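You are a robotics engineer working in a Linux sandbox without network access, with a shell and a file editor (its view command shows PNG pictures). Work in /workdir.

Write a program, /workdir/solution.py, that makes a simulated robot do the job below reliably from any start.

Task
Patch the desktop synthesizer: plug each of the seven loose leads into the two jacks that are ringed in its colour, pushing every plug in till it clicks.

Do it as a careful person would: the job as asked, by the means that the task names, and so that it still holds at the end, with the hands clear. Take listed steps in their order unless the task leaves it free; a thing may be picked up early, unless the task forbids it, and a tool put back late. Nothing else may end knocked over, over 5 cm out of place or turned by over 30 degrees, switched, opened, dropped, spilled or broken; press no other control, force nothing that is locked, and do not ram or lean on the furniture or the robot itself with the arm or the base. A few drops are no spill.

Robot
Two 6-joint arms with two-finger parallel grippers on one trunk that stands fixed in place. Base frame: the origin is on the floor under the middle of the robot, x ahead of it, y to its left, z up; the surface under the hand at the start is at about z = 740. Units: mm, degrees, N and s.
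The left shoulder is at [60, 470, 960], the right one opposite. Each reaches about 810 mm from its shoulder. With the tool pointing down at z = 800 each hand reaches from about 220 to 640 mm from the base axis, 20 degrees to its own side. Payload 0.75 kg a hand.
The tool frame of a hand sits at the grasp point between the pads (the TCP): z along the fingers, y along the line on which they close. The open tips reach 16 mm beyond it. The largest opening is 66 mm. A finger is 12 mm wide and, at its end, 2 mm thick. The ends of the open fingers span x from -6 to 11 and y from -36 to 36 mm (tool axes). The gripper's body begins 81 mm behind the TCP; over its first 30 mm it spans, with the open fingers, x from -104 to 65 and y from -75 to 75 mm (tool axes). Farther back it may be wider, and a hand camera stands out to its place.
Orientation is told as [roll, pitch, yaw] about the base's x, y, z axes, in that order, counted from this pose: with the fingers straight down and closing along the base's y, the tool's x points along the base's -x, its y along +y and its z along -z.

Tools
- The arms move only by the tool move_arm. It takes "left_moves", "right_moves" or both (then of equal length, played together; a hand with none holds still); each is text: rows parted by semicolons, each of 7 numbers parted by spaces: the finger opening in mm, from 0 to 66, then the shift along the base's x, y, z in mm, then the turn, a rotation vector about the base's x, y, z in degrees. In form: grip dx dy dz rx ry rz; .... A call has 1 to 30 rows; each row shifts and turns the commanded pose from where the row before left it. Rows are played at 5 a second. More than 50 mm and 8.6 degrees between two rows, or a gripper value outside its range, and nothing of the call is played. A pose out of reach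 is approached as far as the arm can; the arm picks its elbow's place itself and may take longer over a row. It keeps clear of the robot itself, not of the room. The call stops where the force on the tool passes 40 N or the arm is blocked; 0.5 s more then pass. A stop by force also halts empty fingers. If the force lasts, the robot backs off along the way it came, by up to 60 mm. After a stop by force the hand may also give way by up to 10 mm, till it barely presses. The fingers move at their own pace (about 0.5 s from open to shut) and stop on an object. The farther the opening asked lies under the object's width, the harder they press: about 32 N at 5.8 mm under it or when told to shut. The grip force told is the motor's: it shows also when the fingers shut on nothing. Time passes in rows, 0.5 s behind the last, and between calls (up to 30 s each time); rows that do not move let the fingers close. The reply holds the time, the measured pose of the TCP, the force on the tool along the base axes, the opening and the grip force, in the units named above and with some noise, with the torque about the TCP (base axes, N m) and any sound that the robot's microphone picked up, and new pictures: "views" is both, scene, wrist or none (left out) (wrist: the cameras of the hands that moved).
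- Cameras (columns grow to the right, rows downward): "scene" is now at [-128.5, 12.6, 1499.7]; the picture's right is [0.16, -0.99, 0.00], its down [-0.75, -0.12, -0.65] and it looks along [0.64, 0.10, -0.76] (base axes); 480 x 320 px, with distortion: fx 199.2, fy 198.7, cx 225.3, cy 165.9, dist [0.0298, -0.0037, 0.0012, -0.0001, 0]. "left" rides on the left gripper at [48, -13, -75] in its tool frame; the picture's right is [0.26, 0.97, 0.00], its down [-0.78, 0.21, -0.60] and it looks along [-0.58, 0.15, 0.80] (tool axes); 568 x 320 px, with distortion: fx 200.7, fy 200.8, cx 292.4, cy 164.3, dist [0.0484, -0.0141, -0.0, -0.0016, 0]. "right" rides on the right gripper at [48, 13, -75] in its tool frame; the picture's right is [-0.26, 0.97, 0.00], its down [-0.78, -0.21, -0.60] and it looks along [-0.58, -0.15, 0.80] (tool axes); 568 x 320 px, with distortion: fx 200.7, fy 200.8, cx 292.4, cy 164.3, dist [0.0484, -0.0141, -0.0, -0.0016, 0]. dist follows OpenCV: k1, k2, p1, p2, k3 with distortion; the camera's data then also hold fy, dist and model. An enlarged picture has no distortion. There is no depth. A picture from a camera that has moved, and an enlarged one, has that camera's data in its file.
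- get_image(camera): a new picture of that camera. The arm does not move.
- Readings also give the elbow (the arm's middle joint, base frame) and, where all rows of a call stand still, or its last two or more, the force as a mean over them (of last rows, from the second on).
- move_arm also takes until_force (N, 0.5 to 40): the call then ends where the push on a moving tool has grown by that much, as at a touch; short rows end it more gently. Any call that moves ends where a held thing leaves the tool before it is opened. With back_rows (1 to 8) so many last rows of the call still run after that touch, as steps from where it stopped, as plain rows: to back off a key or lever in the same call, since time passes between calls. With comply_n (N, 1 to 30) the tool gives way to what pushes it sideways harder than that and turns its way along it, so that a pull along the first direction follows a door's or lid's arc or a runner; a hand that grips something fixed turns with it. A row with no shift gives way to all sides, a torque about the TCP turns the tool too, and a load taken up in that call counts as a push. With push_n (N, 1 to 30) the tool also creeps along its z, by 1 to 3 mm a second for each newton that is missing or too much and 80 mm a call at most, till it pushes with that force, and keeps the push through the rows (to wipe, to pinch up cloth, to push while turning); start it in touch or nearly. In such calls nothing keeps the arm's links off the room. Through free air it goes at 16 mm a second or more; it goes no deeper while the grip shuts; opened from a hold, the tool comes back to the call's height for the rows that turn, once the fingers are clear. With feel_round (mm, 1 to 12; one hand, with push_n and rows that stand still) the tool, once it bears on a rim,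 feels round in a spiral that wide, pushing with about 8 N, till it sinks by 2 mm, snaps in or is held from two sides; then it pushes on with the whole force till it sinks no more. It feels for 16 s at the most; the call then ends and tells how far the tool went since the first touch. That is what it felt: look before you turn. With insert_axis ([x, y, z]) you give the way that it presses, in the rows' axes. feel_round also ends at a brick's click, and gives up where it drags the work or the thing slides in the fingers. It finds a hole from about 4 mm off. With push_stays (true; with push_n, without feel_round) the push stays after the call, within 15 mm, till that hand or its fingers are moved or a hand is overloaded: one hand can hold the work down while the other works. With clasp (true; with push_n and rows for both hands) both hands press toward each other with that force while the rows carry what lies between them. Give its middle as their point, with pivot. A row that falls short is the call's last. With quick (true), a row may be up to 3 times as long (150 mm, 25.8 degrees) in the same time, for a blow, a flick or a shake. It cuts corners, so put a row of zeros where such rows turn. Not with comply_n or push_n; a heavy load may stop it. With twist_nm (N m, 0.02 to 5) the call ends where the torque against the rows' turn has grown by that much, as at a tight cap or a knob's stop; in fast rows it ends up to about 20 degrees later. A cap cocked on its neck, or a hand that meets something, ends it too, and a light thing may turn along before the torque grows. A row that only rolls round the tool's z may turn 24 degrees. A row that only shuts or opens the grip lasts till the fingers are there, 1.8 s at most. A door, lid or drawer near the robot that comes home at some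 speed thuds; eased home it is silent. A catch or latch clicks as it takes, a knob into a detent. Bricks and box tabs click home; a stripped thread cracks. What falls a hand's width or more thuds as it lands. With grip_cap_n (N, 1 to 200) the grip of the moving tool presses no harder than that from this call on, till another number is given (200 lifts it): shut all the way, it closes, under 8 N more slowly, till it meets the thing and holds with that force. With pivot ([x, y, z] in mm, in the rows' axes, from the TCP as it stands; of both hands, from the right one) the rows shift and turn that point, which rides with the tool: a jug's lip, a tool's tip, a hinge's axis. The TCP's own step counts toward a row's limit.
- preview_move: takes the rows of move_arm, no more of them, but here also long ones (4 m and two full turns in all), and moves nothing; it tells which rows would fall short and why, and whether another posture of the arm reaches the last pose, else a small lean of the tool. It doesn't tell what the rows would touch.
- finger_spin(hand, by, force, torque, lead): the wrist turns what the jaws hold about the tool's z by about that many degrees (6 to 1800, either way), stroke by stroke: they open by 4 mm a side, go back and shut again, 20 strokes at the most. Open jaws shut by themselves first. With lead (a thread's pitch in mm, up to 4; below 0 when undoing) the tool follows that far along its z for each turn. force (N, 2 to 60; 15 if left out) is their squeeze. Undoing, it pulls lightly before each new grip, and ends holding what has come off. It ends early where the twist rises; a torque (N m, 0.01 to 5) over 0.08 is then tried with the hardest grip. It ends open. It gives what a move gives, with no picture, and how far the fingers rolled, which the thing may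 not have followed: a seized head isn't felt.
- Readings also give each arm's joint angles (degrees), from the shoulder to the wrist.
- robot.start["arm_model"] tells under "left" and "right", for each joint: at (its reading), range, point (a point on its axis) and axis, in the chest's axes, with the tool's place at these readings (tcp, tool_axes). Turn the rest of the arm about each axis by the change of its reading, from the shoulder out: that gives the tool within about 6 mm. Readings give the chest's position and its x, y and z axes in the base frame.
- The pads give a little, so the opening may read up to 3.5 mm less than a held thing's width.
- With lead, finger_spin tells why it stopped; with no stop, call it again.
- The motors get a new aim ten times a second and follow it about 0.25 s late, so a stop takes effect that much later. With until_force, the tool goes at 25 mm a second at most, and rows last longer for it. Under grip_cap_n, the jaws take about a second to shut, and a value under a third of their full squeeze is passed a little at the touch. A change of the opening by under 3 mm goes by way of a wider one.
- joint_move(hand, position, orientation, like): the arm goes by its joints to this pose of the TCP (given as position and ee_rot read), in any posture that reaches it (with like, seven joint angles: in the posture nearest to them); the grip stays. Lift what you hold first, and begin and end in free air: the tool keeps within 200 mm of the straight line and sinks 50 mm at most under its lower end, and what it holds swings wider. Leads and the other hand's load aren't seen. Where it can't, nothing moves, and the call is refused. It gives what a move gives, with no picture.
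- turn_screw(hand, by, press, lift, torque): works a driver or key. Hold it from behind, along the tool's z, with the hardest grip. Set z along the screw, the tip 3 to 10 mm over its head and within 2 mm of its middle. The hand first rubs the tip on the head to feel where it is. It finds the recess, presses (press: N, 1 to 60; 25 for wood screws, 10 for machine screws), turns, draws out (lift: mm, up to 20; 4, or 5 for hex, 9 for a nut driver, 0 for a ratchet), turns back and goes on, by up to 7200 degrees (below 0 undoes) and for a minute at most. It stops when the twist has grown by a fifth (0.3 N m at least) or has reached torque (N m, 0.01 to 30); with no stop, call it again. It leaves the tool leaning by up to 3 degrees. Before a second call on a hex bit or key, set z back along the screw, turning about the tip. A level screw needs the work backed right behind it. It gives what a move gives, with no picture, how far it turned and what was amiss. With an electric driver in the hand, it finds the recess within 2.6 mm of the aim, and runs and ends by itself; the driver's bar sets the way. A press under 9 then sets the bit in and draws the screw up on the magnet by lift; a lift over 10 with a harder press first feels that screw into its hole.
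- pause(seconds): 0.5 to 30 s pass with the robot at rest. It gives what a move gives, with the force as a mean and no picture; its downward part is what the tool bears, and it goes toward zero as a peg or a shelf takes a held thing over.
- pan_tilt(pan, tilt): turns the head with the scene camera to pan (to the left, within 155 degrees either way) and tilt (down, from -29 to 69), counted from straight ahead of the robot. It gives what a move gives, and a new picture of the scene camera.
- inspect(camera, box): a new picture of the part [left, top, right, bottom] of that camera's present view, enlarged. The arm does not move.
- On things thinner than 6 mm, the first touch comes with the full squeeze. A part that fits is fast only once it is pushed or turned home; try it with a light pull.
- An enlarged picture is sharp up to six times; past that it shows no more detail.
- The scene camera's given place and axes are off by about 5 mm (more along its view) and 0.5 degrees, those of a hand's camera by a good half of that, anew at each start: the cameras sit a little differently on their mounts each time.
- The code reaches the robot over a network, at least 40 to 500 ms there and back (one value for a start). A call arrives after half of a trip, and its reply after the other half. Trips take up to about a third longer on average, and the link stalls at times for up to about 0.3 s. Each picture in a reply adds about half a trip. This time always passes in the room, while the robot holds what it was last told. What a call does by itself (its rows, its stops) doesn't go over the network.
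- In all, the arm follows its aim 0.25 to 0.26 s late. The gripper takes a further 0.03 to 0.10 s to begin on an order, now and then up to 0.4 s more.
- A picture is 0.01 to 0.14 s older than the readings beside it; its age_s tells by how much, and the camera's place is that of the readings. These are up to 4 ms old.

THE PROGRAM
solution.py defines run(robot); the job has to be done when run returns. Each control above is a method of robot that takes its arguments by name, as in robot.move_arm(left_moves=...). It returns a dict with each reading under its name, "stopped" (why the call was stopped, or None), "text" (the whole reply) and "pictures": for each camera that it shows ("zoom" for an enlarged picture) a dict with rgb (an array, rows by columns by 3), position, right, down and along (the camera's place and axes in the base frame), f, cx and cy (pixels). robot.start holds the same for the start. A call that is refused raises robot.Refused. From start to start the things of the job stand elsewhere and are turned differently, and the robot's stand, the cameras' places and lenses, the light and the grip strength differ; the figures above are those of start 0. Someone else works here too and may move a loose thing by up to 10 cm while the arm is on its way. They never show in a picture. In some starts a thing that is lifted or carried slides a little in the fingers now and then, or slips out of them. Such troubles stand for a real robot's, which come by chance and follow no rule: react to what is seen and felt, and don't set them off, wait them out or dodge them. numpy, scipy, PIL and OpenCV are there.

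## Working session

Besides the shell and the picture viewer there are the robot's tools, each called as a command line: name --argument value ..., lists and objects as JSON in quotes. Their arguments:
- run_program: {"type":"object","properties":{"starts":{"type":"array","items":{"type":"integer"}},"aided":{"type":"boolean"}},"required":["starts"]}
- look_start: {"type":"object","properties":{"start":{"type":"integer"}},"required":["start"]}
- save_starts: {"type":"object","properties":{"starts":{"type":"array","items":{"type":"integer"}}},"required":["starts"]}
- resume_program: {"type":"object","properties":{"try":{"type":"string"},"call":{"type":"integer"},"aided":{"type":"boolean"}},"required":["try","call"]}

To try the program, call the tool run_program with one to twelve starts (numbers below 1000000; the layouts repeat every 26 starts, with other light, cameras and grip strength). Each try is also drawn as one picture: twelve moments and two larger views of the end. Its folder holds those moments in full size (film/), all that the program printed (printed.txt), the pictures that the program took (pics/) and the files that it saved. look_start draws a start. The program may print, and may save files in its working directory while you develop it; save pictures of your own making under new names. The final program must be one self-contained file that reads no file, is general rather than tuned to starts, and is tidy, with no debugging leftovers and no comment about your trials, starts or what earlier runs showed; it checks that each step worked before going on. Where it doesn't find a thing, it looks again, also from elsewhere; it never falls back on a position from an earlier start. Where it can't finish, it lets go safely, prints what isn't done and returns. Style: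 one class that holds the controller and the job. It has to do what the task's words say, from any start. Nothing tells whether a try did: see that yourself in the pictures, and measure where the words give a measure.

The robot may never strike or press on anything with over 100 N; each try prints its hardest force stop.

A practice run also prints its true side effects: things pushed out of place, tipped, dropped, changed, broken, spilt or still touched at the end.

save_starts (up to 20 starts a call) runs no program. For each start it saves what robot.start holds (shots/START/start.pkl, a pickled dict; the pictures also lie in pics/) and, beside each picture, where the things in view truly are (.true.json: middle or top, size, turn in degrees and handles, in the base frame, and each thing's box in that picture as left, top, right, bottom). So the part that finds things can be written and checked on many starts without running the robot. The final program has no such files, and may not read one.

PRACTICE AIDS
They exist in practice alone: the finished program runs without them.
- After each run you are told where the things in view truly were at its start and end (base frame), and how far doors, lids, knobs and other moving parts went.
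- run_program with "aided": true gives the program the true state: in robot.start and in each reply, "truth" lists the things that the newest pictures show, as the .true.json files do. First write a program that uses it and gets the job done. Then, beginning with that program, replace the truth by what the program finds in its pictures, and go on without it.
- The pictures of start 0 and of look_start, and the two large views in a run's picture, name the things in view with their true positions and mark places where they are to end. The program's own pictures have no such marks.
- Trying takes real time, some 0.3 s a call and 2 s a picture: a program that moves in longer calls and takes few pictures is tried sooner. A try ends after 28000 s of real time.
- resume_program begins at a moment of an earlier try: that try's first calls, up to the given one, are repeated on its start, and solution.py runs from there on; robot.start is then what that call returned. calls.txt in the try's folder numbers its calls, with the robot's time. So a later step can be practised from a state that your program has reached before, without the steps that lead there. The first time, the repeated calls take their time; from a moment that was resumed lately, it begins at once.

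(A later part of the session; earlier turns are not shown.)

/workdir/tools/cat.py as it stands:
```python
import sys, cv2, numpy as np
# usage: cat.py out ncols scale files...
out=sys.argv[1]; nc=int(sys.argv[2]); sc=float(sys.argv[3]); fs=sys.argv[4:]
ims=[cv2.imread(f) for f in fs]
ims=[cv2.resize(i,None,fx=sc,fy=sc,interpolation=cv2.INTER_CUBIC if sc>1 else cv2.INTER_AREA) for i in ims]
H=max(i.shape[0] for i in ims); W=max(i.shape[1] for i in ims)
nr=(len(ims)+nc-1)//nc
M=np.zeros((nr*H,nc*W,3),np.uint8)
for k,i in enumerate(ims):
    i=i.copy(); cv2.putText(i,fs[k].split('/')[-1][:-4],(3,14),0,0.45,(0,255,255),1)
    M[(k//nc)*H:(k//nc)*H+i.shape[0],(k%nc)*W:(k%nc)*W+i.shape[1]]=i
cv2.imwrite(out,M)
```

```bash
cd /workdir; sed -n 380,900p src/d_job.py; cat src/z_dev.py
```

```text
    def obstacles(self, reach=0.):
        """Boxes to keep clear of. Beside the synthesizer, what stands farther out than it and than this reach is taken to be tall."""
        x, y, _ = self.panel[1]
        boxes = [(*self.panel, (-49, -155, -PANEL_HEIGHT), (79, 155, 0)), (*self.panel, (52, -140, 0), (72, 140, 20)),
                 (np.eye(3), 0, (-500, -900, 0), (STAND_FRONT, 900, STAND_TOP))]
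        boxes += [(np.eye(3), 0, (max(x + 20, reach), y + side - 350, 0), (1200, y + side + 350, TABLE + 190)) for side in (-570, 570)]
        return boxes + [(*self.panel, JACKS[jack] - [5, 5, 0], JACKS[jack] + [5, 5, FRONT - TAIL - 2]) for jack in self.seated]

    def costs(self, hand, p, R, gap, boxes):
        """Costs of tool poses; those near an earlier mishap cost more, so that a failed step is tried another way."""
        return pose_cost(hand, p, R, gap, boxes) + sum(
            1.5 * np.exp(-(norm(p - place) / 100) ** 2 - ((R - axes) ** 2).sum((-1, -2)) / 0.4) for place, axes in self.mishaps)

    def grasp_costs(self, hand, plug, grasps, boxes):
        lean, skew = abs(grasps[..., 2]), abs(grasps[..., 3])
        return self.costs(hand, *grasp_pose(plug, grasps), 24., boxes) + lean * (12 + skew) / 720 + (skew / 30) ** 2

    def pick_costs(self, hand, plug):
        """Costs of taking a plug with each grasp; the hand's camera should look down on it, and the table beside it be bare."""
        R = tool_axes(0., GRASPS[..., 0], GRASPS[..., 1], GRASPS[..., 2])
        sight = (R @ unit(grip_point(R) - self.eye[hand][1])[..., None])[..., 0]
        beside = plug.middle + patch(range(-20, 16, 3), (-15, -12, 12, 15)) @ turn(2, plug.yaw).T
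        return (self.grasp_costs(hand, plug, GRASPS, self.obstacles(plug.middle[0] + 65)) + 8 * self.clutter(beside, 1).mean()
                + excess(np.degrees(np.arccos(-sight[..., 2])), 25, 20))

    def jack_costs(self, hand, held, jack):
        """Costs of seating a plug in this jack, for each azimuth of the fingers on the panel."""
        p, R = tool_pose(held, self.jack(jack) + UP * FRONT, self.panel[0] @ standing(AZIMUTHS))
        q = inverse(hand, p, R)
        lever = np.cross(R[:, :, 2], UP)[:, None] @ (turn(2, q[:, 0]) @ turn(1, q[:, 1] + q[:, 2]))[:, :, 2:]
        sight = (p + R @ self.eye[hand][1] - self.jack(jack))[:, None, :2] * np.linspace(0.25, 0.8, 12)[:, None]
        hidden = sum(ramp(norm(sight - (self.jack(other) - self.jack(jack))[:2]).min(1), 15, 6) for other in self.seated)
        return self.costs(hand, p, R, 14., self.obstacles(1000.)) + 2 * lever.ravel() ** 2 + 0.5 * hidden

    def clutter(self, points, blur):
        """The share of the table round these points that is not bare."""
        P, bare = self.ground
        bare = cv2.GaussianBlur(bare, (0, 0), blur / 2, borderType=cv2.BORDER_CONSTANT)
        return 1 - sample(bare, (points - P[0, 0])[..., 1::-1] / 2)

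    def places(self):
        """Bare places before the synthesizer where a plug can be set down, and their costs."""
        u, v, turns = np.array(list(itertools.product(range(-40, -180, -15), range(-300, 301, 25), range(-165, 181, 15)))).T
        middles = self.panel[1] + np.c_[u, v, np.full(len(u), PLUG_RADIUS - PANEL_HEIGHT)] @ self.panel[0].T
        yaws = turns + bearing(self.panel[0][:, 0])
        footprint = middles[:, None] + patch(np.arange(-24, 25, 6), np.arange(-15, 16, 5)) @ np.swapaxes(turn(2, yaws), 1, 2)
        costs = 3 * ramp(self.clutter(footprint, 2).mean(1), 0.02, 0.25) + 4 * self.clutter(middles, 22)
        return Plug(middles[costs < 4], yaws[costs < 4]), costs[costs < 4]

    def tether_costs(self, plug, places, mate, length):
        """Costs of moving a plug to these places while the other end of its cable stays where it is."""
        away = (places.middle - mate)[:, :2]
        return (excess(norm(away), length, 20) + excess(130, norm(away), 50) + (wrap(bearing(away) - places.yaw) / 80) ** 2
                + (norm(places.middle - plug.middle) / 200) ** 2 + (wrap(places.yaw - plug.yaw) / 150) ** 2)

    def trail_costs(self, plug, jack):
        """Costs of a plug lying here while its mate goes into the jack: it should be in reach, and point away from it."""
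        away = (plug.middle - self.jack(jack))[..., :2]
        return excess(norm(away), SLACK, 35) + ramp((away * heading(plug.yaw)[..., :2]).sum(-1), 120, -20) ** 2

    def hang_costs(self, hand, plug, places, jack):
        """Costs of lifting a whole lead and laying it out behind these places."""
        first, last = (places.middle - span * heading(places.yaw) for span in (HANG_SPAN + 35, LAID_SPAN))
        return (0.4 + 4 * self.clutter(first, 25) + 8 * self.clutter(last, 25) + self.trail_costs(Plug(last, places.yaw + 180), jack)
                + (norm(first - plug.middle) / 700) ** 2 + excess(norm((first - SHOULDER[hand])[:, :2]), 560, 120))

    def detour(self, hand, plug, picking, places, hang, seating, passing):
        """The best plan that sets a plug down at one of these places on its way; seating and passing are the costs from there
        on if the hand shifts its grip and plugs it in, and if it lets go."""
        best = picking.reshape(*picking.shape[:2], -1).argmin(2)[..., None, None]
        grasps = np.take_along_axis(GRASPS.reshape(*picking.shape[:2], -1, 4), best, 2)
        before, after = inverse(hand, *grasp_pose(plug, grasps)), inverse(hand, *grasp_pose(places, GRASPS[..., 0, :]))
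        laying = self.grasp_costs(hand, places, GRASPS[..., 0, :], self.obstacles())
        jumps = abs(np.diff(after, axis=1, prepend=after[:, :1])).max(-1) > 120
        shifting = np.maximum.accumulate(np.where(jumps | (GRASPS[..., 0, 1] == 0), np.inf, laying), 1) + seating
        over = (places.middle - HANG_SPAN * heading(places.yaw)) * [1, 1, 0] + HANG_HEIGHT * UP
        reach = strain(steer(hand, np.array([4., 0., 12.]), over[:, None, None, None], after[..., 3:]))
        travel = (abs(after - before)[..., 3:].max(-1) / 180) ** 2
        moving = np.where(hang, reach + 0.3 * travel, travel) + picking.min((2, 3))[..., None]
        costs = moving + np.minimum(shifting, laying + passing)
        k, *grasp = index = least(costs)
        WHY[costs[index]] = f"pick {picking.min((2, 3))[grasp[0], grasp[1]]:.1f} reach {np.where(hang, reach, 0)[index]:.1f} travel {travel[index]:.1f} lay {laying[index]:.1f} turn {laying[(k, slice(0, grasp[0] + 1), *grasp[1:])].max():.1f} {WHY['base'](k)}"  #D
        return (costs[index], grasps[grasp[0], grasp[1], 0], shifting[index] < (laying + passing)[index],
                Plug(places.middle[k], places.yaw[k]), GRASPS[(*grasp, 0)], hang.ravel()[k])

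    def plans(self, name, plugs):
        """Ways to go on with a lead: straight to a jack, or by way of a place before the synthesizer."""
        jacks = self.open_jacks(name)
        places, bareness = self.places()
        ready = {hand: self.grasp_costs(hand, places, GRASPS[0, 0, :, 0], self.obstacles()[:5]).min(1) for hand in HANDS}
        able = {hand: strain(inverse(hand, *grasp_pose(places, GRASPS[1::3, :, 0, 0]))).min((1, 2)) for hand in HANDS}
        picking = {(hand, k): self.pick_costs(hand, plug) for hand in HANDS for k, plug in enumerate(plugs)}
        for jack in jacks:
            seating = {hand: np.array([self.jack_costs(hand, holding(tilt, 180.), jack).min() + (40 - tilt) / 30
                                       for tilt in GRASPS[:2, 0, 0, 0, 0]]) + 0.8 * (JACKS[jack, 0] < 0) for hand in HANDS}
            passing = 1.5 + np.min([ready[hand] + seating[hand][0] for hand in HANDS], 0)
            for (hand, k), costs in picking.items():
                plug, moving, trailing = plugs[k], np.full((2, len(bareness)), np.inf), np.inf
                if len(jacks) == 1:
                    mate, = set(self.jacks_of(name)) - {jack}
                    moving[0], trailing = self.tether_costs(plug, places, self.jack(mate), 170), 0
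                else:
                    moving[1] = self.hang_costs(hand, plug, places, jack)
                if len(plugs) == 2:
                    mate = plugs[1 - k]
                    trailing = self.trail_costs(mate, jack)
                    if mate.middle[0] < self.panel[1][0] - 60:
                        moving[0] = self.tether_costs(plug, places, mate.middle, 250) + trailing
                direct = costs[:2, 0] + seating[hand][:, None, None] + trailing
                WHY[direct.min()] = f"pick {costs[:2, 0][least(direct)]:.1f} trail {trailing:.1f} seat {seating[hand]}"  #D
                yield Plan(direct.min(), hand, plug, GRASPS[:2, 0][least(direct)], jack)
                base = 0.5 + bareness + moving.min(0)
                rough = base + np.minimum(ready[hand] + seating[hand][0], able[hand] + passing) + costs.min()
                ranked = np.argsort(rough)[:np.sum(rough < rough.min(initial=np.inf) + 5)]
                chosen = np.array([k for yaw in set(places.yaw) for k in ranked[places.yaw[ranked] == yaw][:24:2]], int)
                if len(chosen):
                    column = chosen[:, None, None, None]
                    WHY['base'] = lambda k: f"bare {bareness[chosen[k]]:.1f} move {moving.min(0)[chosen[k]]:.1f} pass {passing[chosen[k]]:.1f} seat {seating[hand][0]:.1f}"  #D
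                    cost, grasp, keep, *way = self.detour(hand, plug, costs, Plug(places.middle[chosen], places.yaw[chosen]),
                                                          moving.argmin(0)[column], (base + seating[hand][0])[column],
                                                          (base + passing)[column])
                    yield Plan(cost, hand, plug, grasp, jack if keep else None, *way)

    # The job.

    def pick(self, hand, name, plug, grasp):
        """Takes a lying plug. The fingers come down shut, so that no cable gets between them, and open for each look."""
        self.busy, seen, wide = hand, plug, 0.45 * abs(grasp[3])
        plug = Plug(plug.middle + self.offset[hand], plug.yaw)
        p, R = self.backed(hand, plug, grasp, 110)
        self.swing(hand, *forward(hand, steer(hand, np.zeros(3), np.r_[p[:2], 1000.], inverse(hand, p, R)[3:])))
        for distance, gap, reach, speed in ((65, 44., 36., 45.), (24, 26 + wide, 6., 15.)):
            self.line(hand, *self.backed(hand, plug, grasp, distance), gap=1., speed=speed, tolerance=15.)
            self.grip(hand, gap)
            plug, grasp = self.spot_plug(hand, name, plug, grasp, reach)
        say('   offset', plug.middle - seen.middle)  #D
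        self.offset[hand] += np.clip(plug.middle - seen.middle - self.offset[hand], -15, 15) / 2
        self.seize(hand, plug, grasp, 19 + wide)

    def backed(self, hand, plug, grasp, distance):
        """The pose of a grasp, drawn back along the line on which the hand's camera sees the plug."""
        p, R = grasp_pose(plug, grasp)
        return p - distance * R @ unit(grip_point(R) - self.eye[hand][1] - self.mount(hand)), R

    def seize(self, hand, plug, grasp, gap):
        """Brings the open fingers down on the table round the plug and shuts them."""
        self.line(hand, *self.backed(hand, plug, grasp, -1.5), gap=gap, speed=9., touch=True, tolerance=14.)
        p, R = self.neutral(hand)
        if self.command(hand, [(p - UP, R)] * 3, 0., touch=True)['stopped']:
            self.grip(hand, 0.)
        say('   gap', self.state[hand + '_finger_gap'])  #D
        self.held, self.facets = holding(*grasp[:2]), None
        self.taken = Plug(plug.middle, plug.yaw + grasp[3]), np.r_[grasp[:3], 0]
        self.check_hold(hand)

    def gauge_hold(self, hand, name):
        """Measures how a plug that has just been taken sits; where it does not show well, again a little higher up."""
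        for _ in range(2):
            p, R = self.poses[hand]
            around = p + (self.held[1] + patch((-20, 38), (-10, 10)) @ self.held[0].T) @ R.T
            self.spot_held(hand, name, self.placed(hand, self.zoom(hand, around)))
            if self.facets is not None:
                break
            self.line(hand, p + 25 * UP, speed=20.)

    def check_hold(self, hand):
        if not 7.5 < self.state[hand + '_finger_gap'] < 13:
            self.held = None
            raise Trouble('the fingers do not hold the plug')

    def lay_out(self, hand, name, place, wrist):
        """Lifts the whole lead, lets the held plug's mate down behind the place and draws the cable out taut toward it.
        Does so again, farther from the table's edge, till the mate shows lying well."""
        way, arc = heading(place.yaw), np.radians(np.arange(0, 91, 15))
        for shift in (0, 20, 40):
            p, R = self.poses[hand]
            start, below = p + R @ self.held[1], place.middle - HANG_SPAN * way + shift * AHEAD
            self.carry(hand, [(np.r_[start[:2], HANG_HEIGHT], 0)], wrist, speed=20., ease=4.)
            peek('lifted')  #D
            self.carry(hand, [(np.r_[below[:2], HANG_HEIGHT], 1)], wrist, speed=28., ease=5.5, tolerance=35.)
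            self.check_hold(hand)
            peek('over'); peek('over'); peek('over')  #D
            self.carry(hand, [(below + (place.middle - below) * np.sin(a) + (30 + 290 * np.cos(a)) * UP, 0) for a in arc],
                       wrist, speed=22.)
            self.check_hold(hand)
            zone = np.clip((place.middle - LAID_SPAN * way)[:2] + [[-100, -110], [100, 110]], *WORKSPACE)
            pictures = self.survey(*zone)
            draw_plan(pictures, *zone)  #D
            for mate in self.loose_plugs(pictures, zone, name):
                cost = min(self.pick_costs(other, mate).min() for other in HANDS) + 10 * self.clutter(mate.middle[None], 15)[0]
                say('   MATE', shift, (mate.middle - place.middle + LAID_SPAN * way + self.offset[hand]) @ turn(2, place.yaw), wrap(mate.yaw - place.yaw + 180), 'cost', cost)  #D
                if cost < 9:
                    return

    def move_over(self, hand, place, wrist):
        """Takes the held plug to just above a place on the table."""
        p, R = self.poses[hand]
        start = p + R @ self.held[1]
        level = start[2] + 60
        self.carry(hand, [(np.r_[start[:2], level], 0), (np.r_[place.middle[:2], level], 1), (place.middle + UP * 30, 1)],
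                   wrist, speed=30.)
        self.check_hold(hand)

    def set_down(self, hand, name, place, grasp, hang=False):
        """Sets the held plug on the table; with hang, the whole lead is laid out anew behind it."""
        p, R = grasp_pose(place, grasp)
        wrist = inverse(hand, p + UP * 30, R)[3:]
        if hang:
            self.lay_out(hand, name, place, wrist)
        else:
            self.move_over(hand, place, wrist)
        for height in (4, -3, -10):
            self.line(hand, p + height * UP, R, speed=12., touch=True, tolerance=18.)
            if self.poses[hand][0][2] > p[2] + height + 2:
                break

    def shift_grip(self, hand, name, place, grasp):
        """Tilts the fingers into the grasp for plugging in; the plug lies on the table and stays caged between them."""
        p, R = self.poses[hand]
        plug = Plug(np.r_[(p + R @ self.held[1])[:2], (p + R @ grip_point(R))[2]], place.yaw)
        self.grip(hand, 16.)
        self.held, grasps = None, np.linspace(grasp, np.r_[GRASPS[0, 0, 0, 0, 0], grasp[1:]], 16)
        path = inverse(hand, *grasp_pose(Plug(plug.middle + 3 * UP, plug.yaw), grasps))
        self.follow(hand, np.vstack([self.joints(hand), path]), speed=15., tolerance=12.)
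        self.seize(hand, *self.spot_plug(hand, name, plug, grasps[-1], 8.), 16.)

    def tip(self, hand):
        """Where the held plug's tip is."""
        p, R = self.poses[hand]
        return p + R @ (self.held[1] + TIP * self.held[0][:, 0])

    def sight_jack(self, hand, jack, spread):
        """Renews the hand's own idea of the jack: its hole's place and its axes. Gives the picture."""
        self.socket, picture = self.spot_panel(hand, jack, self.socket, spread)
        offset = (self.jack(jack, self.socket) - self.tip(hand)) @ self.socket[0]
        self.hole = self.tip(hand) + self.panel[0] @ offset
        self.socket = self.socket[0], self.hole - self.socket[0] @ JACKS[jack]
        say('   tip', -offset, 'slant', np.degrees(np.arccos(-self.poses[hand][1] @ self.held[0][:, 0] @ self.socket[0][:, 2])))  #D
        return picture

    def depth(self, hand):
        return self.hole[2] - self.tip(hand)[2]

    def push(self, hand, trim):
        """Pushes the held plug down harder and harder for as long as its pin is in the hole, and home once it has clicked.
        Tells whether it has."""
        (p, R), tip, clicked = self.poses[hand], self.tip(hand), False
        for force, angle in PUSHES:
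            rock, sunk = rotmat(R[:, 1] * angle * (not clicked)), tip[2] - self.tip(hand)[2]
            pivot = np.r_[tip[:2], self.hole[2] + sunk]
            reply = self.press(hand, pivot + rock @ (p - pivot) - (sunk + 2.5) * UP, rock @ R, -force * UP, trim, rows=3)
            say('   push', force, angle, (self.tip(hand) - self.hole) @ self.panel[0], self.state[hand + '_ft_force'])  #D
            if clicked or (force > 10 and self.depth(hand) < 3.5):
                break
            clicked = 'snap' in str(reply.get('heard'))
        return clicked

    def plug_in(self, hand, name, jack):
        """Stands the held plug over the jack, glides its tip into the hole and pushes it in till it clicks."""
        def hover(offset):
            return tool_pose(self.held, self.hole + offset - TIP * axes[:, 0], axes)

        self.gauge_hold(hand, name)
        azimuth = AZIMUTHS[self.jack_costs(hand, self.held, jack).argmin()]
        self.socket = self.panel[0], self.panel[1] + self.offset[hand]
        self.hole, axes = self.jack(jack, self.socket), self.panel[0] @ standing(azimuth)
        radial = bearing(self.hole - SHOULDER[hand])
        oblique = wrap(bearing(-axes[:, 2]) - radial)
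        glide = UP - 0.9 * heading(radial + np.copysign(np.clip(abs(oblique), 25, 65), oblique))
        p, R = self.poses[hand]
        start, goal = p + R @ self.held[1], self.hole + (42 + TIP) * UP + 65 * axes[:, 2]
        self.carry(hand, [(start + UP * 30, 0), (start + (goal - start) * [0.15, 0.15, 1], 0.1), (goal, 1)],
                   inverse(hand, *hover(36 * glide))[3:], speed=35., tolerance=18.)
        self.check_hold(hand)
        self.sight_jack(hand, jack, (10., 2.5))
        axes, across, aside = self.socket[0] @ standing(azimuth), unit(np.cross(UP, glide)), np.zeros(3)
        misses, drifts, jams = [], [0.], 0
        say('   azimuth', azimuth, 'oblique', oblique, 'glide', glide)  #D
        self.line(hand, *hover(36 * glide), speed=20., tolerance=14.)
        while len(misses) < 6 and jams < 2:
            self.line(hand, *hover(14 * glide), speed=20., tolerance=14.)
            self.line(hand, *hover(9 * glide), tolerance=10.)
            self.check_hold(hand)
            self.spot_held(hand, name, self.sight_jack(hand, jack, (3., 1.)))
            for height in (5, 2, -1.5):
                trim = self.trim(hand)
                self.line(hand, *hover(aside + (height + 0.8) * glide - 0.8 * UP), trim=trim)
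            if self.push(hand, trim):
                self.seated.add(jack)
                return
            picture = self.sight_jack(hand, jack, (2.5, 1.))
            depth = self.depth(hand)
            if depth < 6:  # the tip rests beside the hole, which tells how far along the line of sight it truly is
                sight = unit(self.tip(hand) - picture['position'])
                slide = np.clip(depth / (sight @ self.socket[0][:, 2]), -3, 3) * sight
                drifts.append((self.tip(hand) - self.hole - aside) @ across)
                self.held = self.held[0], self.held[1] + slide @ self.poses[hand][1]
                misses = [miss + slide for miss in misses] + [self.tip(hand) - self.hole]
                aside = likeliest_hole(misses) - np.clip(np.mean(drifts), -2, 2) * across
                say('   MISS slide', slide @ sight, 'at', misses[-1], 'next', aside)  #D
            else:
                jams += 1
                say('   JAM', depth)  #D
            p, R = self.poses[hand]
            self.line(hand, p + UP * (depth + 10), R, speed=8.)
        raise Trouble('the plug has not clicked in')

    def advance(self, name, doubt):
        """Does the next step for a lead: plugs in one end, or lays the lead where the other hand can do so."""
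        plugs = self.find_lead(name, doubt)
        if not plugs:
            raise Trouble('no loose plug is to be seen')
        plan = min(self.plans(name, plugs), key=lambda plan: plan.cost, default=Plan(np.inf))
        show(plan)  #D
        if not np.isfinite(plan.cost):
            raise Trouble('no hand can take its plug')
        hand = plan.hand
        self.pick(hand, name, plan.plug, plan.grasp)
        if plan.place:
            place = Plug(plan.place.middle + self.offset[hand], plan.place.yaw)
            self.set_down(hand, name, place, plan.laying, plan.hang)
            if plan.jack is not None:
                self.shift_grip(hand, name, place, plan.laying)
        if plan.jack is not None:
            self.plug_in(hand, name, plan.jack)
        self.withdraw()

    def recover(self, name):
        """After a trouble: notes where it happened, puts a held plug back where it was taken, and withdraws."""
        hand = self.busy
        if hand:
            self.mishaps.append(self.poses[hand])
            self.aim[hand] = self.neutral(hand)
            with contextlib.suppress(Trouble):
                if self.held:
                    self.check_hold(hand)
                    self.set_down(hand, name, *self.taken)
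            for _ in range(3):
                with contextlib.suppress(Trouble):
                    return self.withdraw()

    def order(self):
        """The leads in the order of work: first what lies before the synthesizer, then from the back row of jacks to the
        front row and from the inner jacks to the outer ones."""
        pictures = self.survey(*WORKSPACE)
        found = {name: self.loose_plugs(pictures, WORKSPACE, name) for name in LEADS}
        self.last_seen = {name: np.mean([plug.middle for plug in plugs], 0) for name, plugs in found.items() if plugs}

        def rank(name):
            aside, jacks = abs(self.last_seen.get(name, np.full(3, np.inf))[1] - self.panel[1][1]), JACKS[self.jacks_of(name)]
            return aside > 160, -jacks[:, 0].sum(), abs(jacks[:, 1]).max(), aside

        return sorted(found, key=rank)

    def connect(self, name):
        """Works on a lead till both its plugs are in, or it has had too many setbacks."""
        self.mishaps, setbacks = [], 0
        for _ in range(8):
            if not self.open_jacks(name) or setbacks == 4:
                break
            keep(self, name)  #D
            try:
                self.advance(name, doubt=setbacks == 2)
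            except (Trouble, self.robot.Refused) as trouble:
                print(f'{name} lead: {trouble}')
                setbacks += 1
                self.recover(name)

    def prepare(self):
        """Parks the hands and looks for the synthesizer, with the head turned otherwise where it does not show well."""
        for hand in HANDS:
            self.park(hand)
            self.calibrate(hand)
        for pan, tilt in ((0, 52), (-8, 46), (8, 57)):
            self.scene = self.call('pan_tilt', pan=pan, tilt=tilt)['pictures']['scene']
            if restore(self): return  #D
            if self.read_panel():
                return
        raise Trouble('its ringed jacks are not to be seen')

    def run(self):
        try:
            self.prepare()
        except (Trouble, self.robot.Refused) as trouble:
            print(f'The synthesizer is not patched: {trouble}')
            return
        names = self.order()
        names = self.names = self.__dict__.get('names') or names  #D
        names = names[:LIMIT]  #D
        for _ in range(2):
            for name in names:
                self.connect(name)
            keep(self, 'pass')  #D
            pictures = self.track_panel()
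            draw_plan(pictures, *self.front_zone())  #D
            names = [name for name in names if self.open_jacks(name)]
            if not names:
                break
        keep(self, 'end')  #D
        print(f"Not fully plugged in: {', '.join(names)}" if names else 'All seven leads are plugged in.')


def run(robot):
    robot = Counted(robot)  #D
    Patcher(robot).run()
    finish()  #D


import sys, pickle, base64, time
np.set_printoptions(precision=1, suppress=True, linewidth=220, legacy='1.25')
WHY = {}
DEV = {'calls': 0, 'n': 0, 'ims': {}}
class Counted:
    def __init__(s, robot):
        s._r = robot; DEV['robot'] = s; DEV['out'] = sys.stdout; sys.stdout = open('out.txt', 'w', buffering=1); DEV['calls'] = BASE; DEV['time'] = 0; DEV['t0'] = time.time()
    def __getattr__(s, k):
        v = getattr(s._r, k)
        if k in ('start', 'Refused'): return v
        def f(**a):
            DEV['calls'] += 1; r = v(**a); DEV['time'] = r.get('time', DEV['time'])
            if r.get('heard'): say('   heard', r['heard'], k)
            for p in (r.get('pictures') or {}).values(): p['call'] = DEV['calls']
            return r
        return f
def say(*a): print(f"{DEV['calls']:4d}", *[round(float(x), 2) if isinstance(x, (float, np.floating)) else x for x in a])
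def note(kind, **k):
    for key in ('picture', 'side'):
        if key in k: k[key] = dict(k[key]); k[key]['rgb'] = cv2.imencode('.jpg', k[key]['rgb'], [cv2.IMWRITE_JPEG_QUALITY, 97, cv2.IMWRITE_JPEG_SAMPLING_FACTOR, cv2.IMWRITE_JPEG_SAMPLING_FACTOR_444])[1]
    pickle.dump((kind, DEV['calls'], k), open('notes.pkl', 'ab'))
def dots(picture, P, colour):
    im = DEV['ims'].setdefault(picture['call'], picture['rgb'][:, :, ::-1].copy())
    for old in list(DEV['ims'])[:-4]: del DEV['ims'][old]
    for u, v in project(picture, P):
        if abs(u) + abs(v) < 9000: cv2.circle(im, (int(u * 4), int(v * 4)), 4, colour, -1, cv2.LINE_AA, 2)
    cv2.imwrite(f"v{picture['call']:04d}.jpg", im)
def draw(picture, middle, axes):
    dots(picture, np.vstack([plug_rim(picture['position'], middle[None], axes[None, :, 0], np.zeros(1), 0)[0][0], middle + TIP * axes[:, 0]]), (255, 255, 0))
def draw_edges(picture, middle, axes):
    dots(picture, middle + plug_edges((picture['position'] - middle) @ axes)[0][::2] @ axes.T, (255, 255, 0))
def draw_rings(picture, panel):
    dots(picture, (JACKS[:, None] + circle(RING, 8)).reshape(-1, 3) @ panel[0].T + panel[1], (255, 0, 255))
def draw_plan(pictures, low, high):
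    cv2.imwrite(f"s{DEV['calls']:04d}.jpg", plan_view(pictures, plan_grid(low, high + 90 * np.array([1, 0]), 1., TABLE + 5))[::-1, ::-1, ::-1].astype(np.uint8))
def peek(tag):
    if PEEK: cv2.imwrite(f"p{DEV['calls'] + 1:04d}.jpg", DEV['robot'].inspect(camera='scene', box=[105, 70, 345, 230])['pictures']['zoom']['rgb'][:, :, ::-1]); say('  peek', tag)
KEYS = ('panel', 'rings', 'palette', 'offset', 'seated', 'last_seen', 'sightings', 'cast', 'names', 'eye', 'lens')
def keep(job, name):
    say(f"== {name} t={DEV['time']} real={time.time() - DEV['t0']:.0f} seated={sorted(job.seated)}")
    pickle.dump({**{k: getattr(job, k) for k in KEYS}, 'lens': {h: {**job.lens[h], 'rgb': np.zeros((320, 568, 0))} for h in HANDS}}, open(f"state{DEV['calls']:04d}.pkl", 'wb'))
def show(p):
    f = lambda q: q and f'({q.middle[0]:.0f},{q.middle[1]:.0f})@{wrap(q.yaw):.0f}'
    say(' PLAN', p.cost, p.hand, f(p.plug), p.grasp, 'jack', p.jack, *(['via', f(p.place), p.laying, 'HANG' * int(p.hang)] if p.place else []), '|', WHY.get(p.cost)); WHY.clear()
def restore(job):
    if RESUME: job.__dict__.update(pickle.loads(base64.b64decode(RESUME)))
    return bool(RESUME)
def finish():
    lines = open('out.txt').read().split('\n'); sys.stdout = DEV['out']
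    print('\n'.join([l[:110] for l in lines if l and not l[:4].strip().isdigit()] + [l for l in lines if '== end' in l]))
```

```bash
cd /workdir; ls runs | tail -12; cat tools/brief.sh; tools/brief.sh runs/028_start29 | cut -c1-220 | head -150
```

```text
025_start3
025_start5
025_start7
026_start0
026_start14
026_start5
026_start9
027_start5
028_start29
028_start31
028_start37
028_start45
#!/bin/bash
grep -v " miss \|seen\|panel \|exact\|offset\|push\| tip \| spot \|azim" $1/out.txt | sed 's/array(//g; s/Plug(middle=//g; s/\([0-9]\.[0-9]\)[0-9]\{5,\}/\1/g; s/  */ /g; s/, 745.2\])//g; s/ seated=.*//; s/\.\([],]\)/\1/g; s/ move_arm//; s/stopped in row//; s/the force on the tool passed its limit//' | cut -c1-130 | grep -v " gap\| held" 
 5 mount left [0.3 0.5 0.2]
 10 mount right [0.4 1.5 0.6]
 23 == blue t=9.2 real=26
 27 track [-3.7 -1. 0. ] [ 0. 0. -0.5] 558
 27 EMPTY []
 28 PLAN 0.91 left (362,88)@50 [ 40. 180. 0. 0] jack 14 | pick 0.0 trail 0.6 seat [0.3 0.5]
 49 heard snap
 53 == blue t=50.5 real=106
 59 track [ 0. -0. 0] [0. 0. 0] 537
 59 EMPTY []
 59 PLAN 3.32 right (350,104)@130 [ 15. 180. -12. 0] jack 3 via (329,47)@106 [ 15. 180. 0. 0] | pick 0.8 reach 0.0 travel 0.0 lay 
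 88 heard snap
 90 STOP  2 (right hand):  at 40 N (the reading
 93 == orange t=97.6 real=189
 99 track [-0. -0. 0] [0. 0. 0] 515
 99 EMPTY []
 100 PLAN 3.09 left (353,397)@-30 [ 35. 180. 0. -12] jack 12 via (333,-153)@-89 [ 35. 180. 0. 0] HANG | pick 0.7 reach 0.0 travel 
 111 peek lifted
 113 peek over
 114 peek over
 115 peek over
 117 MATE 0 [67.3 0.1 0.1] -14.28 cost 0.0
 137 heard snap
 141 == orange t=159.7 real=307
 147 track [-0. 0. 0] [ 0. 0. -0] 487
 147 EMPTY []
 147 PLAN 2.73 left (320,100)@160 [ 0. 180. 0. 0] jack 15 via (358,147)@91 [ 0. 180. 0. 0] | pick 0.0 reach 0.0 travel 0.2 lay 0.0
 177 heard snap
 181 == yellow t=207.7 real=400
 187 track [ 0. -0. 0] [0. 0. 0] 485
 187 EMPTY []
 188 PLAN 1.82 left (399,346)@-10 [ 40. 180. 0. 12] jack 10 | pick 0.3 trail 1.3 seat [0.2 0.3]
 212 heard snap
 216 == yellow t=249.9 real=462
 222 track [-0. 0. 0] [ 0. 0. -0] 462
 222 EMPTY []
 222 PLAN 2.73 left (422,276)@90 [ 40. 180. 0. -24] jack 13 | pick 0.7 trail 0.0 seat [2. 2.3]
 244 MISS slide -1.0 at [-2.6 -2.7 0. ] next [-0.2 0.8 0. ]
 255 heard snap
 259 == purple t=298.0 real=568
 265 track [-0. -0. 0] [ 0. 0. -0] 415
 265 EMPTY []
 266 PLAN 2.67 left (454,228)@0 [ 40. 180. 0. 0] jack 6 | pick 0.0 trail 1.6 seat [1.1 1.3]
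 288 MISS slide -0.74 at [4.1 2.3 0. ] next [-0.9 -1.8 0. ]
 298 MISS slide -0.49 at [-3.2 -8.5 0. ] next [0.5 0.9 0. ]
 307 heard snap
 311 == purple t=355.9 real=741
 317 track [-0. -0. 0] [ 0. -0. 0] 399
 317 EMPTY []
 317 PLAN 0.91 right (368,132)@80 [ 35. 180. -12. 0] jack 16 | pick 0.6 trail 0.0 seat [0.2 0.3]
 339 heard snap
 343 == white t=395.9 real=824
 349 track [-0. -0. 0] [0. 0. 0] 375
 349 EMPTY []
 357 PLAN 108.26 left (199,541)@90 [-35. 180. 12. -24] jack 8 via (325,297)@91 [-35. 180. 0. 0] HANG | pick 104.1 reach 0.0 travel
 363 == white t=415.3 real=847
 369 track [ 0. -0. 0] [ 0. 0. -0] 379
 369 EMPTY []
 377 PLAN 1.5 right (336,-387)@142 [ 35. 180. 0. -12] jack 17 via (344,72)@91 [ 35. 180. 0. 0] HANG | pick 0.2 reach 0.0 travel 0.
 388 peek lifted
 390 peek over
 391 peek over
 392 peek over
 394 MATE 0 [42.4 16.4 -0.2] 9.01 cost 0.0
 415 heard snap
 419 == white t=480.8 real=1067
 425 track [0. 0. 0] [ 0. 0. -0] 372
 425 EMPTY []
 425 PLAN 1.66 right (320,-209)@-130 [ 40. 180. 0. 24] jack 8 | pick 0.7 trail 0.0 seat [1. 1.1]
 446 heard snap
 450 == red t=516.8 real=1238
 456 track [0. 0. 0] [ 0. -0. 0] 329
 456 EMPTY []
 457 PLAN 5.64 right (461,-395)@162 [-25. 0. 12. 0] jack None via (350,-303)@-89 [-25. 0. 0. 0] HANG | pick 0.3 reach 0.0 travel 0
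 468 peek lifted
 471 peek over
 472 peek over
 473 peek over
 475 MATE 0 [ 80.2 -16.8 0.5] -32.41 cost 0.05
 480 == red t=559.7 real=1425
 486 track [-0. 0. 0] [ 0. 0. -0] 333
 486 EMPTY []
 486 PLAN 2.54 right (351,-308)@-90 [ 40. 180. 0. 0] jack 0 | pick 0.3 trail 1.2 seat [1.1 1.3]
 507 heard snap
 509 STOP  2 (right hand):  at 40 N (the reading
 512 == red t=596.3 real=1585
 518 track [-0. -0. 0] [0. 0. 0] 308
 518 EMPTY []
 518 PLAN 1.28 left (338,-53)@-90 [ 40. 180. 0. 0] jack 11 | pick 0.3 trail 0.0 seat [1. 1.4]
 539 heard snap
 543 == green t=633.1 real=1750
 549 track [0. 0. 0] [ 0. 0. -0] 311
 549 EMPTY []
 550 PLAN 5.39 right (457,-290)@-180 [-35. 0. 0. -12] jack None via (350,-278)@-89 [-35. 0. 0. 0] HANG | pick 0.2 reach 0.0 travel
 561 peek lifted
 564 peek over
 565 peek over
 566 peek over
 570 peek lifted
 572 peek over
 573 peek over
 574 peek over
 578 peek lifted
 580 peek over
 581 peek over
 582 peek over
 589 == green t=713.8 real=2117
 595 track [-0. -0. 0] [ 0. 0. -0] 310
 595 EMPTY []
 595 PLAN 2.98 right (357,-115)@80 [ 15. 180. 0. 0] jack 5 via (314,71)@106 [ 15. 180. 0. 0] HANG | pick 0.2 reach 0.0 travel 0.0 
 606 peek lifted
 608 peek over
 609 peek over
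 610 peek over
 612 MATE 0 [77.8 -4.4 -0.2] -28.59 cost 1.39
 631 heard snap
 633 STOP  2 (right hand):  at 40 N (the reading
 636 == green t=777.2 real=2399
 642 track [ 0. -0. 0] [0. 0. 0] 278
 642 EMPTY []
 642 PLAN 5.32 right (386,-151)@-116 [-35. 0. -12. -12] jack None via (348,-178)@-89 [-35. 0. 0. 0] | pick 1.8 reach 0.0 travel 0.
 657 == green t=803.0 real=2502
 663 track [-0. 0. 0] [ 0. 0. -0] 289
 663 EMPTY []
 663 PLAN 1.37 right (344,-175)@-100 [ 40. 180. 0. 12] jack 1 | pick 0.3 trail 0.0 seat [1.1 1.3]
 684 heard snap
 688 == pass t=839.9 real=2704
 694 track [0. 0. 0] [ 0. -0. 0] 266
 694 EMPTY []
 694 == end t=839.9 real=2712
All seven leads are plugged in.
```

```bash
cd /workdir; tools/brief.sh runs/028_start37 | grep -v "peek\|EMPTY\|track" | cut -c1-220 | head -150; echo; tools/brief.sh runs/028_start31 | grep -v "peek\|EMPTY\|track" | cut -c1-220 | head -130
```

```text
 5 mount left [0. 0. 0]
 10 mount right [-0.8 -0. -0.3]
 22 == blue t=10.1 real=27
 29 PLAN 1.65 right (292,-6)@70 [ 25. 180. 12. 0] jack 14 via (293,123)@94 [ 25. 180. 0. 0] HANG | pick 0.3 reach 0.0 travel 0.0 l
 46 MATE 0 [45.9 50.2 0.1] -33.9 cost 2.82
 65 heard snap
 69 == blue t=79.0 real=156
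 75 PLAN 3.03 right (283,-140)@-148 [ 15. 180. 0. 0] jack 3 via (327,-150)@-71 [ 15. 180. 0. 0] | pick 0.0 reach 0.0 travel 0.1 la
 105 heard snap
 107 STOP  2 (right hand):  at 40 N (the reading
 110 == orange t=129.9 real=259
 117 PLAN 2.07 left (473,401)@30 [ 35. 180. 0. 0] jack 12 via (328,276)@79 [ 35. 180. 0. 0] HANG | pick 0.0 reach 0.0 travel 0.1 l
 170 heard snap
 172 STOP  2 (left hand):  at 40 N (the readings
 175 == orange t=229.0 real=446
 181 PLAN 3.89 left (294,138)@-130 [ 0. 180. 12. 0] jack 15 via (298,49)@-86 [ 0. 180. 0. 0] | pick 0.3 reach 0.0 travel 0.1 lay 0
 210 heard snap
 214 == yellow t=279.3 real=522
 221 PLAN 0.55 left (461,352)@0 [ 40. 180. 0. 0] jack 10 | pick 0.1 trail 0.3 seat [0.1 0.3]
 242 heard snap
 246 == yellow t=319.6 real=603
 252 PLAN 2.41 left (453,282)@50 [ 40. 180. 0. -24] jack 13 | pick 0.8 trail 0.0 seat [1.6 2. ]
 273 heard snap
 275 STOP  2 (left hand):  at 40 N (the readings
 278 == purple t=359.0 real=716
 285 PLAN 3.66 left (254,190)@-10 [ 0. 180. 0. 0] jack 6 via (329,276)@79 [ 0. 180. 0. 0] HANG | pick 0.4 reach 0.0 travel 0.1 lay
 337 heard snap
 341 == purple t=456.4 real=912
 347 PLAN 1.31 right (310,107)@79 [ 35. 180. 0. 0] jack 16 | pick 1.0 trail 0.0 seat [0.2 0.3]
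 368 heard snap
 372 == white t=496.3 real=1117
 400 PLAN 5.13 right (331,-364)@-20 [ 0. 180. 0. 0] jack 17 via (304,-252)@-86 [ 0. 180. 0. 0] HANG | pick 3.2 reach 0.0 travel 0.
 406 == white t=530.2 real=1208
 412 PLAN 2.69 right (301,-341)@160 [ 0. 180. 0. -24] jack 17 via (304,-252)@-86 [ 0. 180. 0. 0] HANG | pick 0.7 reach 0.0 travel 
 421 STOP  2 (right hand):  at 40 N (the reading
 467 heard snap
 471 == white t=636.2 real=1726
 477 PLAN 3.15 right (320,-137)@170 [ 0. 180. 0. 24] jack 8 via (279,-103)@124 [ 0. 180. 0. 0] | pick 0.7 reach 0.0 travel 0.2 lay
 491 STOP  2 (right hand):  at 40 N (the reading
white lead: the fingers do not hold the plug
 499 == white t=671.0 real=1844
 526 PLAN 2.27 right (295,-116)@141 [ 40. 180. 0. -24] jack 8 | pick 1.3 trail 0.0 seat [0.9 1.1]
 547 heard snap
 551 == red t=725.8 real=2032
 558 PLAN 5.74 right (369,-454)@-170 [-35. 0. 0. 12] jack None via (305,-277)@-86 [-35. 0. 0. 0] HANG | pick 0.5 reach 0.0 travel 
 567 STOP  2 (right hand):  at 40 N (the reading
 598 == red t=803.6 real=2384
 604 PLAN 4.01 right (318,-134)@90 [ 35. 180. 0. 0] jack 0 via (290,-278)@-86 [ 35. 180. -12. 0] HANG | pick 0.0 reach 0.0 travel 
 657 MISS slide -2.54 at [-3.5 1.6 -0. ] next [ 1.1 -1.4 0. ]
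 667 MISS slide 0.28 at [2.6 1.3 0. ] next [ 0.9 -1.2 0. ]
 677 MISS slide -0.33 at [ 2.4 1.8 -0. ] next [ 0.4 -1.2 0. ]
 687 MISS slide 0.05 at [2.1 1.9 0. ] next [ 0.4 -1.7 0. ]
 697 MISS slide 0.21 at [3.2 0.2 0. ] next [ 0.2 -0.9 0. ]
 706 heard snap
 710 == red t=956.5 real=3294
 716 PLAN 3.8 left (284,42)@-150 [ 0. 180. 0. 0] jack None via (265,96)@-116 [ 0. 180. -12. 0] | pick 0.0 reach 0.0 travel 0.0 lay
 731 == red t=982.0 real=3373
 737 PLAN 2.56 left (257,92)@-150 [ 35. 180. 12. 24] jack 11 | pick 1.3 trail 0.0 seat [0.9 1.3]
 758 heard snap
 760 STOP  2 (left hand):  at 40 N (the readings
 763 == green t=1020.4 real=3557
 770 PLAN 4.41 right (430,-200)@-170 [ 0. 180. 12. 12] jack 5 via (303,-252)@-86 [ 0. 180. 0. 0] HANG | pick 1.0 reach 0.0 travel 
 823 heard snap
 827 == green t=1120.2 real=4042
 833 PLAN 1.48 right (308,-134)@-90 [ 35. 180. 12. 0] jack 1 | pick 0.2 trail 0.0 seat [1.1 1.3]
 854 heard snap
 858 == pass t=1157.9 real=4249
 864 == end t=1157.9 real=4256
All seven leads are plugged in.

 5 mount left [0. 0. 0]
 10 mount right [0. 0. 0]
 21 == blue t=9.1 real=24
 24 PLAN 1.99 left (292,5)@100 [ 0. 180. 0. -12] jack 14 via (291,107)@87 [ 0. 180. 0. 0] | pick 0.4 reach 0.0 travel 0.0 lay 0.0 
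 53 heard snap
 57 == blue t=56.6 real=130
 95 == blue t=77.6 real=166
 133 == blue t=98.7 real=198
 171 == blue t=119.9 real=232
 209 == orange t=140.8 real=269
 212 PLAN 0.75 left (415,280)@10 [ 40. 180. 0. 0] jack 12 | pick 0.1 trail 0.4 seat [0.2 0.3]
 233 heard snap
 237 == orange t=175.2 real=329
 275 PLAN 13.47 right (476,-186)@0 [-15. 0. -12. -12] jack None via (281,-93)@-93 [-15. 0. -12. 0] | pick 6.6 reach 0.0 travel 0.2
 281 == orange t=205.9 real=376
 319 PLAN 6.25 left (396,192)@50 [ 0. 180. 0. 12] jack 15 via (291,107)@87 [ 0. 180. 0. 0] | pick 2.8 reach 0.0 travel 0.1 lay 0.0
 351 heard snap
 355 == yellow t=273.3 real=513
 366 PLAN 10.71 left (320,87)@100 [-25. 0. -12. 24] jack None via (300,282)@87 [-25. 0. 0. 0] HANG | pick 6.3 reach 0.0 travel 0.9
yellow lead: the plug does not show clearly
 375 == yellow t=289.1 real=533
 385 PLAN 10.95 left (320,87)@100 [ 35. 180. -12. -24] jack 10 via (282,-68)@-93 [ 35. 180. 0. 0] HANG | pick 8.7 reach 0.1 travel
yellow lead: the plug does not show clearly
 394 == yellow t=304.0 real=554
 411 PLAN 9.7 left (314,86)@110 [-35. 0. -12. -12] jack None via (300,282)@87 [-35. 0. 0. 0] HANG | pick 5.5 reach 0.0 travel 0.1 
yellow lead: the plug does not show clearly
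 420 == yellow t=325.0 real=590
 430 PLAN 12.21 left (320,87)@100 [ 35. 180. -12. -24] jack 10 via (282,-68)@-93 [ 35. 180. 0. 0] HANG | pick 9.9 reach 0.1 travel
yellow lead: the plug does not show clearly
 439 == purple t=340.1 real=620
 442 PLAN 9.2 left (346,161)@10 [ 0. 180. -12. 0] jack 6 via (298,232)@87 [ 0. 180. 0. 0] HANG | pick 4.5 reach 0.0 travel 0.3 lay
 459 MATE 0 [55.5 33. -0.2] 13.0 cost 2.39
 480 MISS slide -1.81 at [-0.2 -1.2 0. ] next [0.7 1.3 0. ]
 490 MISS slide 0.09 at [ 2.3 -1.2 -0. ] next [0.4 2. 0. ]
 500 MISS slide 0.06 at [ 2.7 1.1 -0. ] next [-0.3 1.3 0. ]
 510 MISS slide -0.35 at [ 1.1 -1.2 0. ] next [-0.2 1.9 0. ]
 520 MISS slide -2.4 at [-2.2 3.1 0. ] next [ 2.2 -0.7 0. ]
 535 STOP  3 (left hand):  at 41 N (the readings
purple lead:  3 (left hand):  at 41 N (the readings are from after the stop); the commanded pose is now the measured one
 541 == purple t=459.9 real=1087
 543 PLAN 3.33 left (304,234)@90 [ 40. 180. 0. -12] jack 6 | pick 1.4 trail 0.9 seat [1.1 1.2]
 568 heard snap
 572 == purple t=497.3 real=1305
 574 PLAN 5.22 right (231,-1)@-130 [ 15. 180. -12. -12] jack 16 via (246,-139)@146 [ 15. 180. 0. 0] | pick 1.7 reach 0.0 travel 0.
 604 heard snap
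 608 == white t=543.0 real=1550
 632 PLAN 3.68 right (272,-395)@-170 [ 0. 180. 12. 0] jack 17 via (285,-241)@101 [ 0. 180. 0. 0] | pick 0.6 reach 0.0 travel 0.2 l
 663 heard snap
 667 == white t=608.6 real=1779
 669 PLAN 4.49 right (334,-278)@-120 [ 0. 180. 12. -24] jack 8 via (283,-266)@-94 [ 0. 180. 0. 0] | pick 1.4 reach 0.0 travel 0.1 
 705 JAM 9.91
 715 MISS slide -0.65 at [ 0.2 0.9 -0. ] next [-0. -1.5 0. ]
 725 MISS slide 2.08 at [-1.2 2. 0.1] next [ 0.8 -0.7 0. ]
 735 heard snap
 739 == red t=689.6 real=2166
 742 PLAN 7.28 right (313,-505)@-160 [0. 0. 0. 0] jack None via (313,-268)@-79 [0. 0. 0. 0] HANG | pick 0.3 reach 0.0 travel 0.0 l
 767 MATE 20 [ 47. -16.2 -0. ] -41.46 cost 3.74
 772 == red t=744.1 real=2622
 774 PLAN 2.25 right (312,-267)@-80 [ 40. 180. 0. 0] jack 0 | pick 0.2 trail 1.0 seat [1.1 1.3]
 795 heard snap
 797 STOP  2 (right hand):  at 40 N (the reading
 800 == red t=776.4 real=3007
 802 PLAN 7.74 left (228,-10)@135 [ 15. 180. 12. -12] jack 11 via (299,234)@86 [ 15. 180. 0. 0] | pick 4.9 reach 0.0 travel 0.0 la
 832 heard snap
 836 == green t=821.1 real=3229
 839 PLAN 6.76 right (398,-238)@-152 [-35. 0. 12. 0] jack None via (313,-268)@-79 [-35. 0. 12. 0] HANG | pick 0.4 reach 0.0 travel
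 857 MATE 0 [ 51.2 -20.2 -0.1] -31.44 cost 4.52
 862 == green t=862.9 real=3416
 864 PLAN 2.25 right (312,-274)@-80 [ 40. 180. 0. 0] jack 1 | pick 0.2 trail 1.0 seat [1.1 1.2]
 886 MISS slide 0.12 at [-0.1 2.2 -0. ] next [ 0.5 -1.3 0. ]
 896 heard snap
 900 == green t=906.2 real=3766
 938 PLAN 17.04 left (674,177)@81 [-35. 0. -12. 24] jack None via (298,209)@86 [-35. 0. 0. 0] | pick 10.1 reach 0.0 travel 0.1 lay
 944 == green t=938.2 real=3856
 982 PLAN 17.88 left (674,177)@81 [-35. 0. -12. 24] jack None via (298,209)@86 [-35. 0. 0. 0] | pick 11.0 reach 0.0 travel 0.1 lay
 988 == green t=969.8 real=3936
1026 PLAN 18.77 left (674,177)@81 [-35. 0. -12. 24] jack None via (298,209)@86 [-35. 0. 0. 0] | pick 11.8 reach 0.0 travel 0.1 lay
1032 == green t=1000.7 real=4017
1070 PLAN 19.71 left (674,177)@80 [-35. 0. -12. 24] jack None via (298,209)@86 [-35. 0. 0. 0] | pick 12.8 reach 0.0 travel 0.1 lay
1076 == pass t=1031.8 real=4100
1078 == blue t=1031.8 real=4102
1116 == blue t=1053.0 real=4163
1154 == blue t=1074.4 real=4225
1192 == blue t=1095.7 real=4287
1230 == yellow t=1117.0 real=4360
1240 PLAN 10.34 left (319,88)@100 [-25. 0. -12. 24] jack None via (298,209)@86 [-25. 0. 0. 0] HANG | pick 5.3 reach 0.1 travel 1.1
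1246 == yellow t=1130.6 real=4399
1256 PLAN 10.98 left (319,88)@100 [ 35. 180. -12. -24] jack 10 via (281,-65)@-94 [ 35. 180. 0. 0] HANG | pick 8.2 reach 0.1 travel
1262 == yellow t=1142.3 real=4434
1279 PLAN 9.63 left (314,85)@102 [ 25. 180. -12. -24] jack 10 via (281,-65)@-94 [ 25. 180. 0. 0] HANG | pick 6.6 reach 0.0 travel 
1285 == yellow t=1159.5 real=4488
1295 PLAN 11.34 left (319,88)@100 [-25. 0. -12. 24] jack None via (299,234)@86 [-25. 0. 0. 0] HANG | pick 6.1 reach 0.0 travel 1.0
1301 == green t=1172.7 real=4528
1339 PLAN 17.12 left (674,178)@81 [-35. 0. -12. 24] jack None via (298,209)@86 [-35. 0. 0. 0] | pick 10.2 reach 0.0 travel 0.1 lay
1345 == green t=1203.5 real=4626
1383 PLAN 18.0 left (674,178)@80 [-35. 0. -12. 24] jack None via (298,209)@86 [-35. 0. 0. 0] | pick 11.1 reach 0.0 travel 0.1 lay 
1389 == green t=1235.8 real=4731
1427 PLAN 18.57 left (674,177)@82 [-35. 0. -12. 24] jack None via (298,209)@86 [-35. 0. 0. 0] | pick 11.6 reach 0.0 travel 0.1 lay
1433 == green t=1268.6 real=4840
1471 PLAN 19.55 left (674,177)@81 [-35. 0. -12. 24] jack None via (298,209)@86 [-35. 0. 0. 0] | pick 12.6 reach 0.0 travel 0.1 lay
1477 == pass t=1301.1 real=4941
1479 == end t=1301.1 real=4944
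Not fully plugged in: blue, yellow, green
```

```bash
cd /workdir/runs/028_start29; ls | head -200 | tr '\n' ' '; python3 ../../tools/cat.py /workdir/tmp/a.png 3 0.8 p0111.jpg p0113.jpg p0115.jpg p0561.jpg p0564.jpg p0566.jpg p0572.jpg p0574.jpg p0582.jpg
```

```text
calls.txt film film.png notes.pkl out.txt p0111.jpg p0113.jpg p0114.jpg p0115.jpg p0388.jpg p0390.jpg p0391.jpg p0392.jpg p0468.jpg p0471.jpg p0472.jpg p0473.jpg p0561.jpg p0564.jpg p0565.jpg p0566.jpg p0570.jpg p0572.jpg p0573.jpg p0574.jpg p0578.jpg p0580.jpg p0581.jpg p0582.jpg p0606.jpg p0608.jpg p0609.jpg p0610.jpg pics printed.txt s0027.jpg s0059.jpg s0099.jpg s0117.jpg s0147.jpg s0187.jpg s0222.jpg s0265.jpg s0317.jpg s0349.jpg s0356.jpg s0369.jpg s0394.jpg s0425.jpg s0456.jpg s0475.jpg s0486.jpg s0518.jpg s0549.jpg s0568.jpg s0576.jpg s0584.jpg s0595.jpg s0612.jpg s0642.jpg s0663.jpg s0694.jpg solution.py state0023.pkl state0053.pkl state0093.pkl state0141.pkl state0181.pkl state0216.pkl state0259.pkl state0311.pkl state0343.pkl state0363.pkl state0419.pkl state0450.pkl state0480.pkl state0512.pkl state0543.pkl state0589.pkl state0636.pkl state0657.pkl state0688.pkl state0694.pkl v0032.jpg v0035.jpg v0038.jpg v0040.jpg v0044.jpg v0063.jpg v0066.jpg v0074.jpg v0077.jpg v0079.jpg v0083.jpg v0104.jpg v0107.jpg v0122.jpg v0125.jpg v0127.jpg v0131.jpg v0151.jpg v0154.jpg v0163.jpg v0166.jpg v0168.jpg v0172.jpg v0192.jpg v0195.jpg v0198.jpg v0200.jpg v0204.jpg v0226.jpg v0229.jpg v0232.jpg v0234.jpg v0238.jpg v0244.jpg v0248.jpg v0270.jpg v0273.jpg v0276.jpg v0278.jpg v0282.jpg v0288.jpg v0292.jpg v0298.jpg v0302.jpg v0321.jpg v0324.jpg v0327.jpg v0329.jpg v0333.jpg v0361.jpg v0381.jpg v0384.jpg v0399.jpg v0404.jpg v0406.jpg v0410.jpg v0429.jpg v0432.jpg v0435.jpg v0437.jpg v0441.jpg v0461.jpg v0464.jpg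 v0490.jpg v0493.jpg v0496.jpg v0498.jpg v0502.jpg v0522.jpg v0525.jpg v0528.jpg v0530.jpg v0534.jpg v0554.jpg v0557.jpg v0599.jpg v0602.jpg v0617.jpg v0620.jpg v0622.jpg v0626.jpg v0646.jpg v0649.jpg v0667.jpg v0670.jpg v0673.jpg v0675.jpg v0679.jpg 
```

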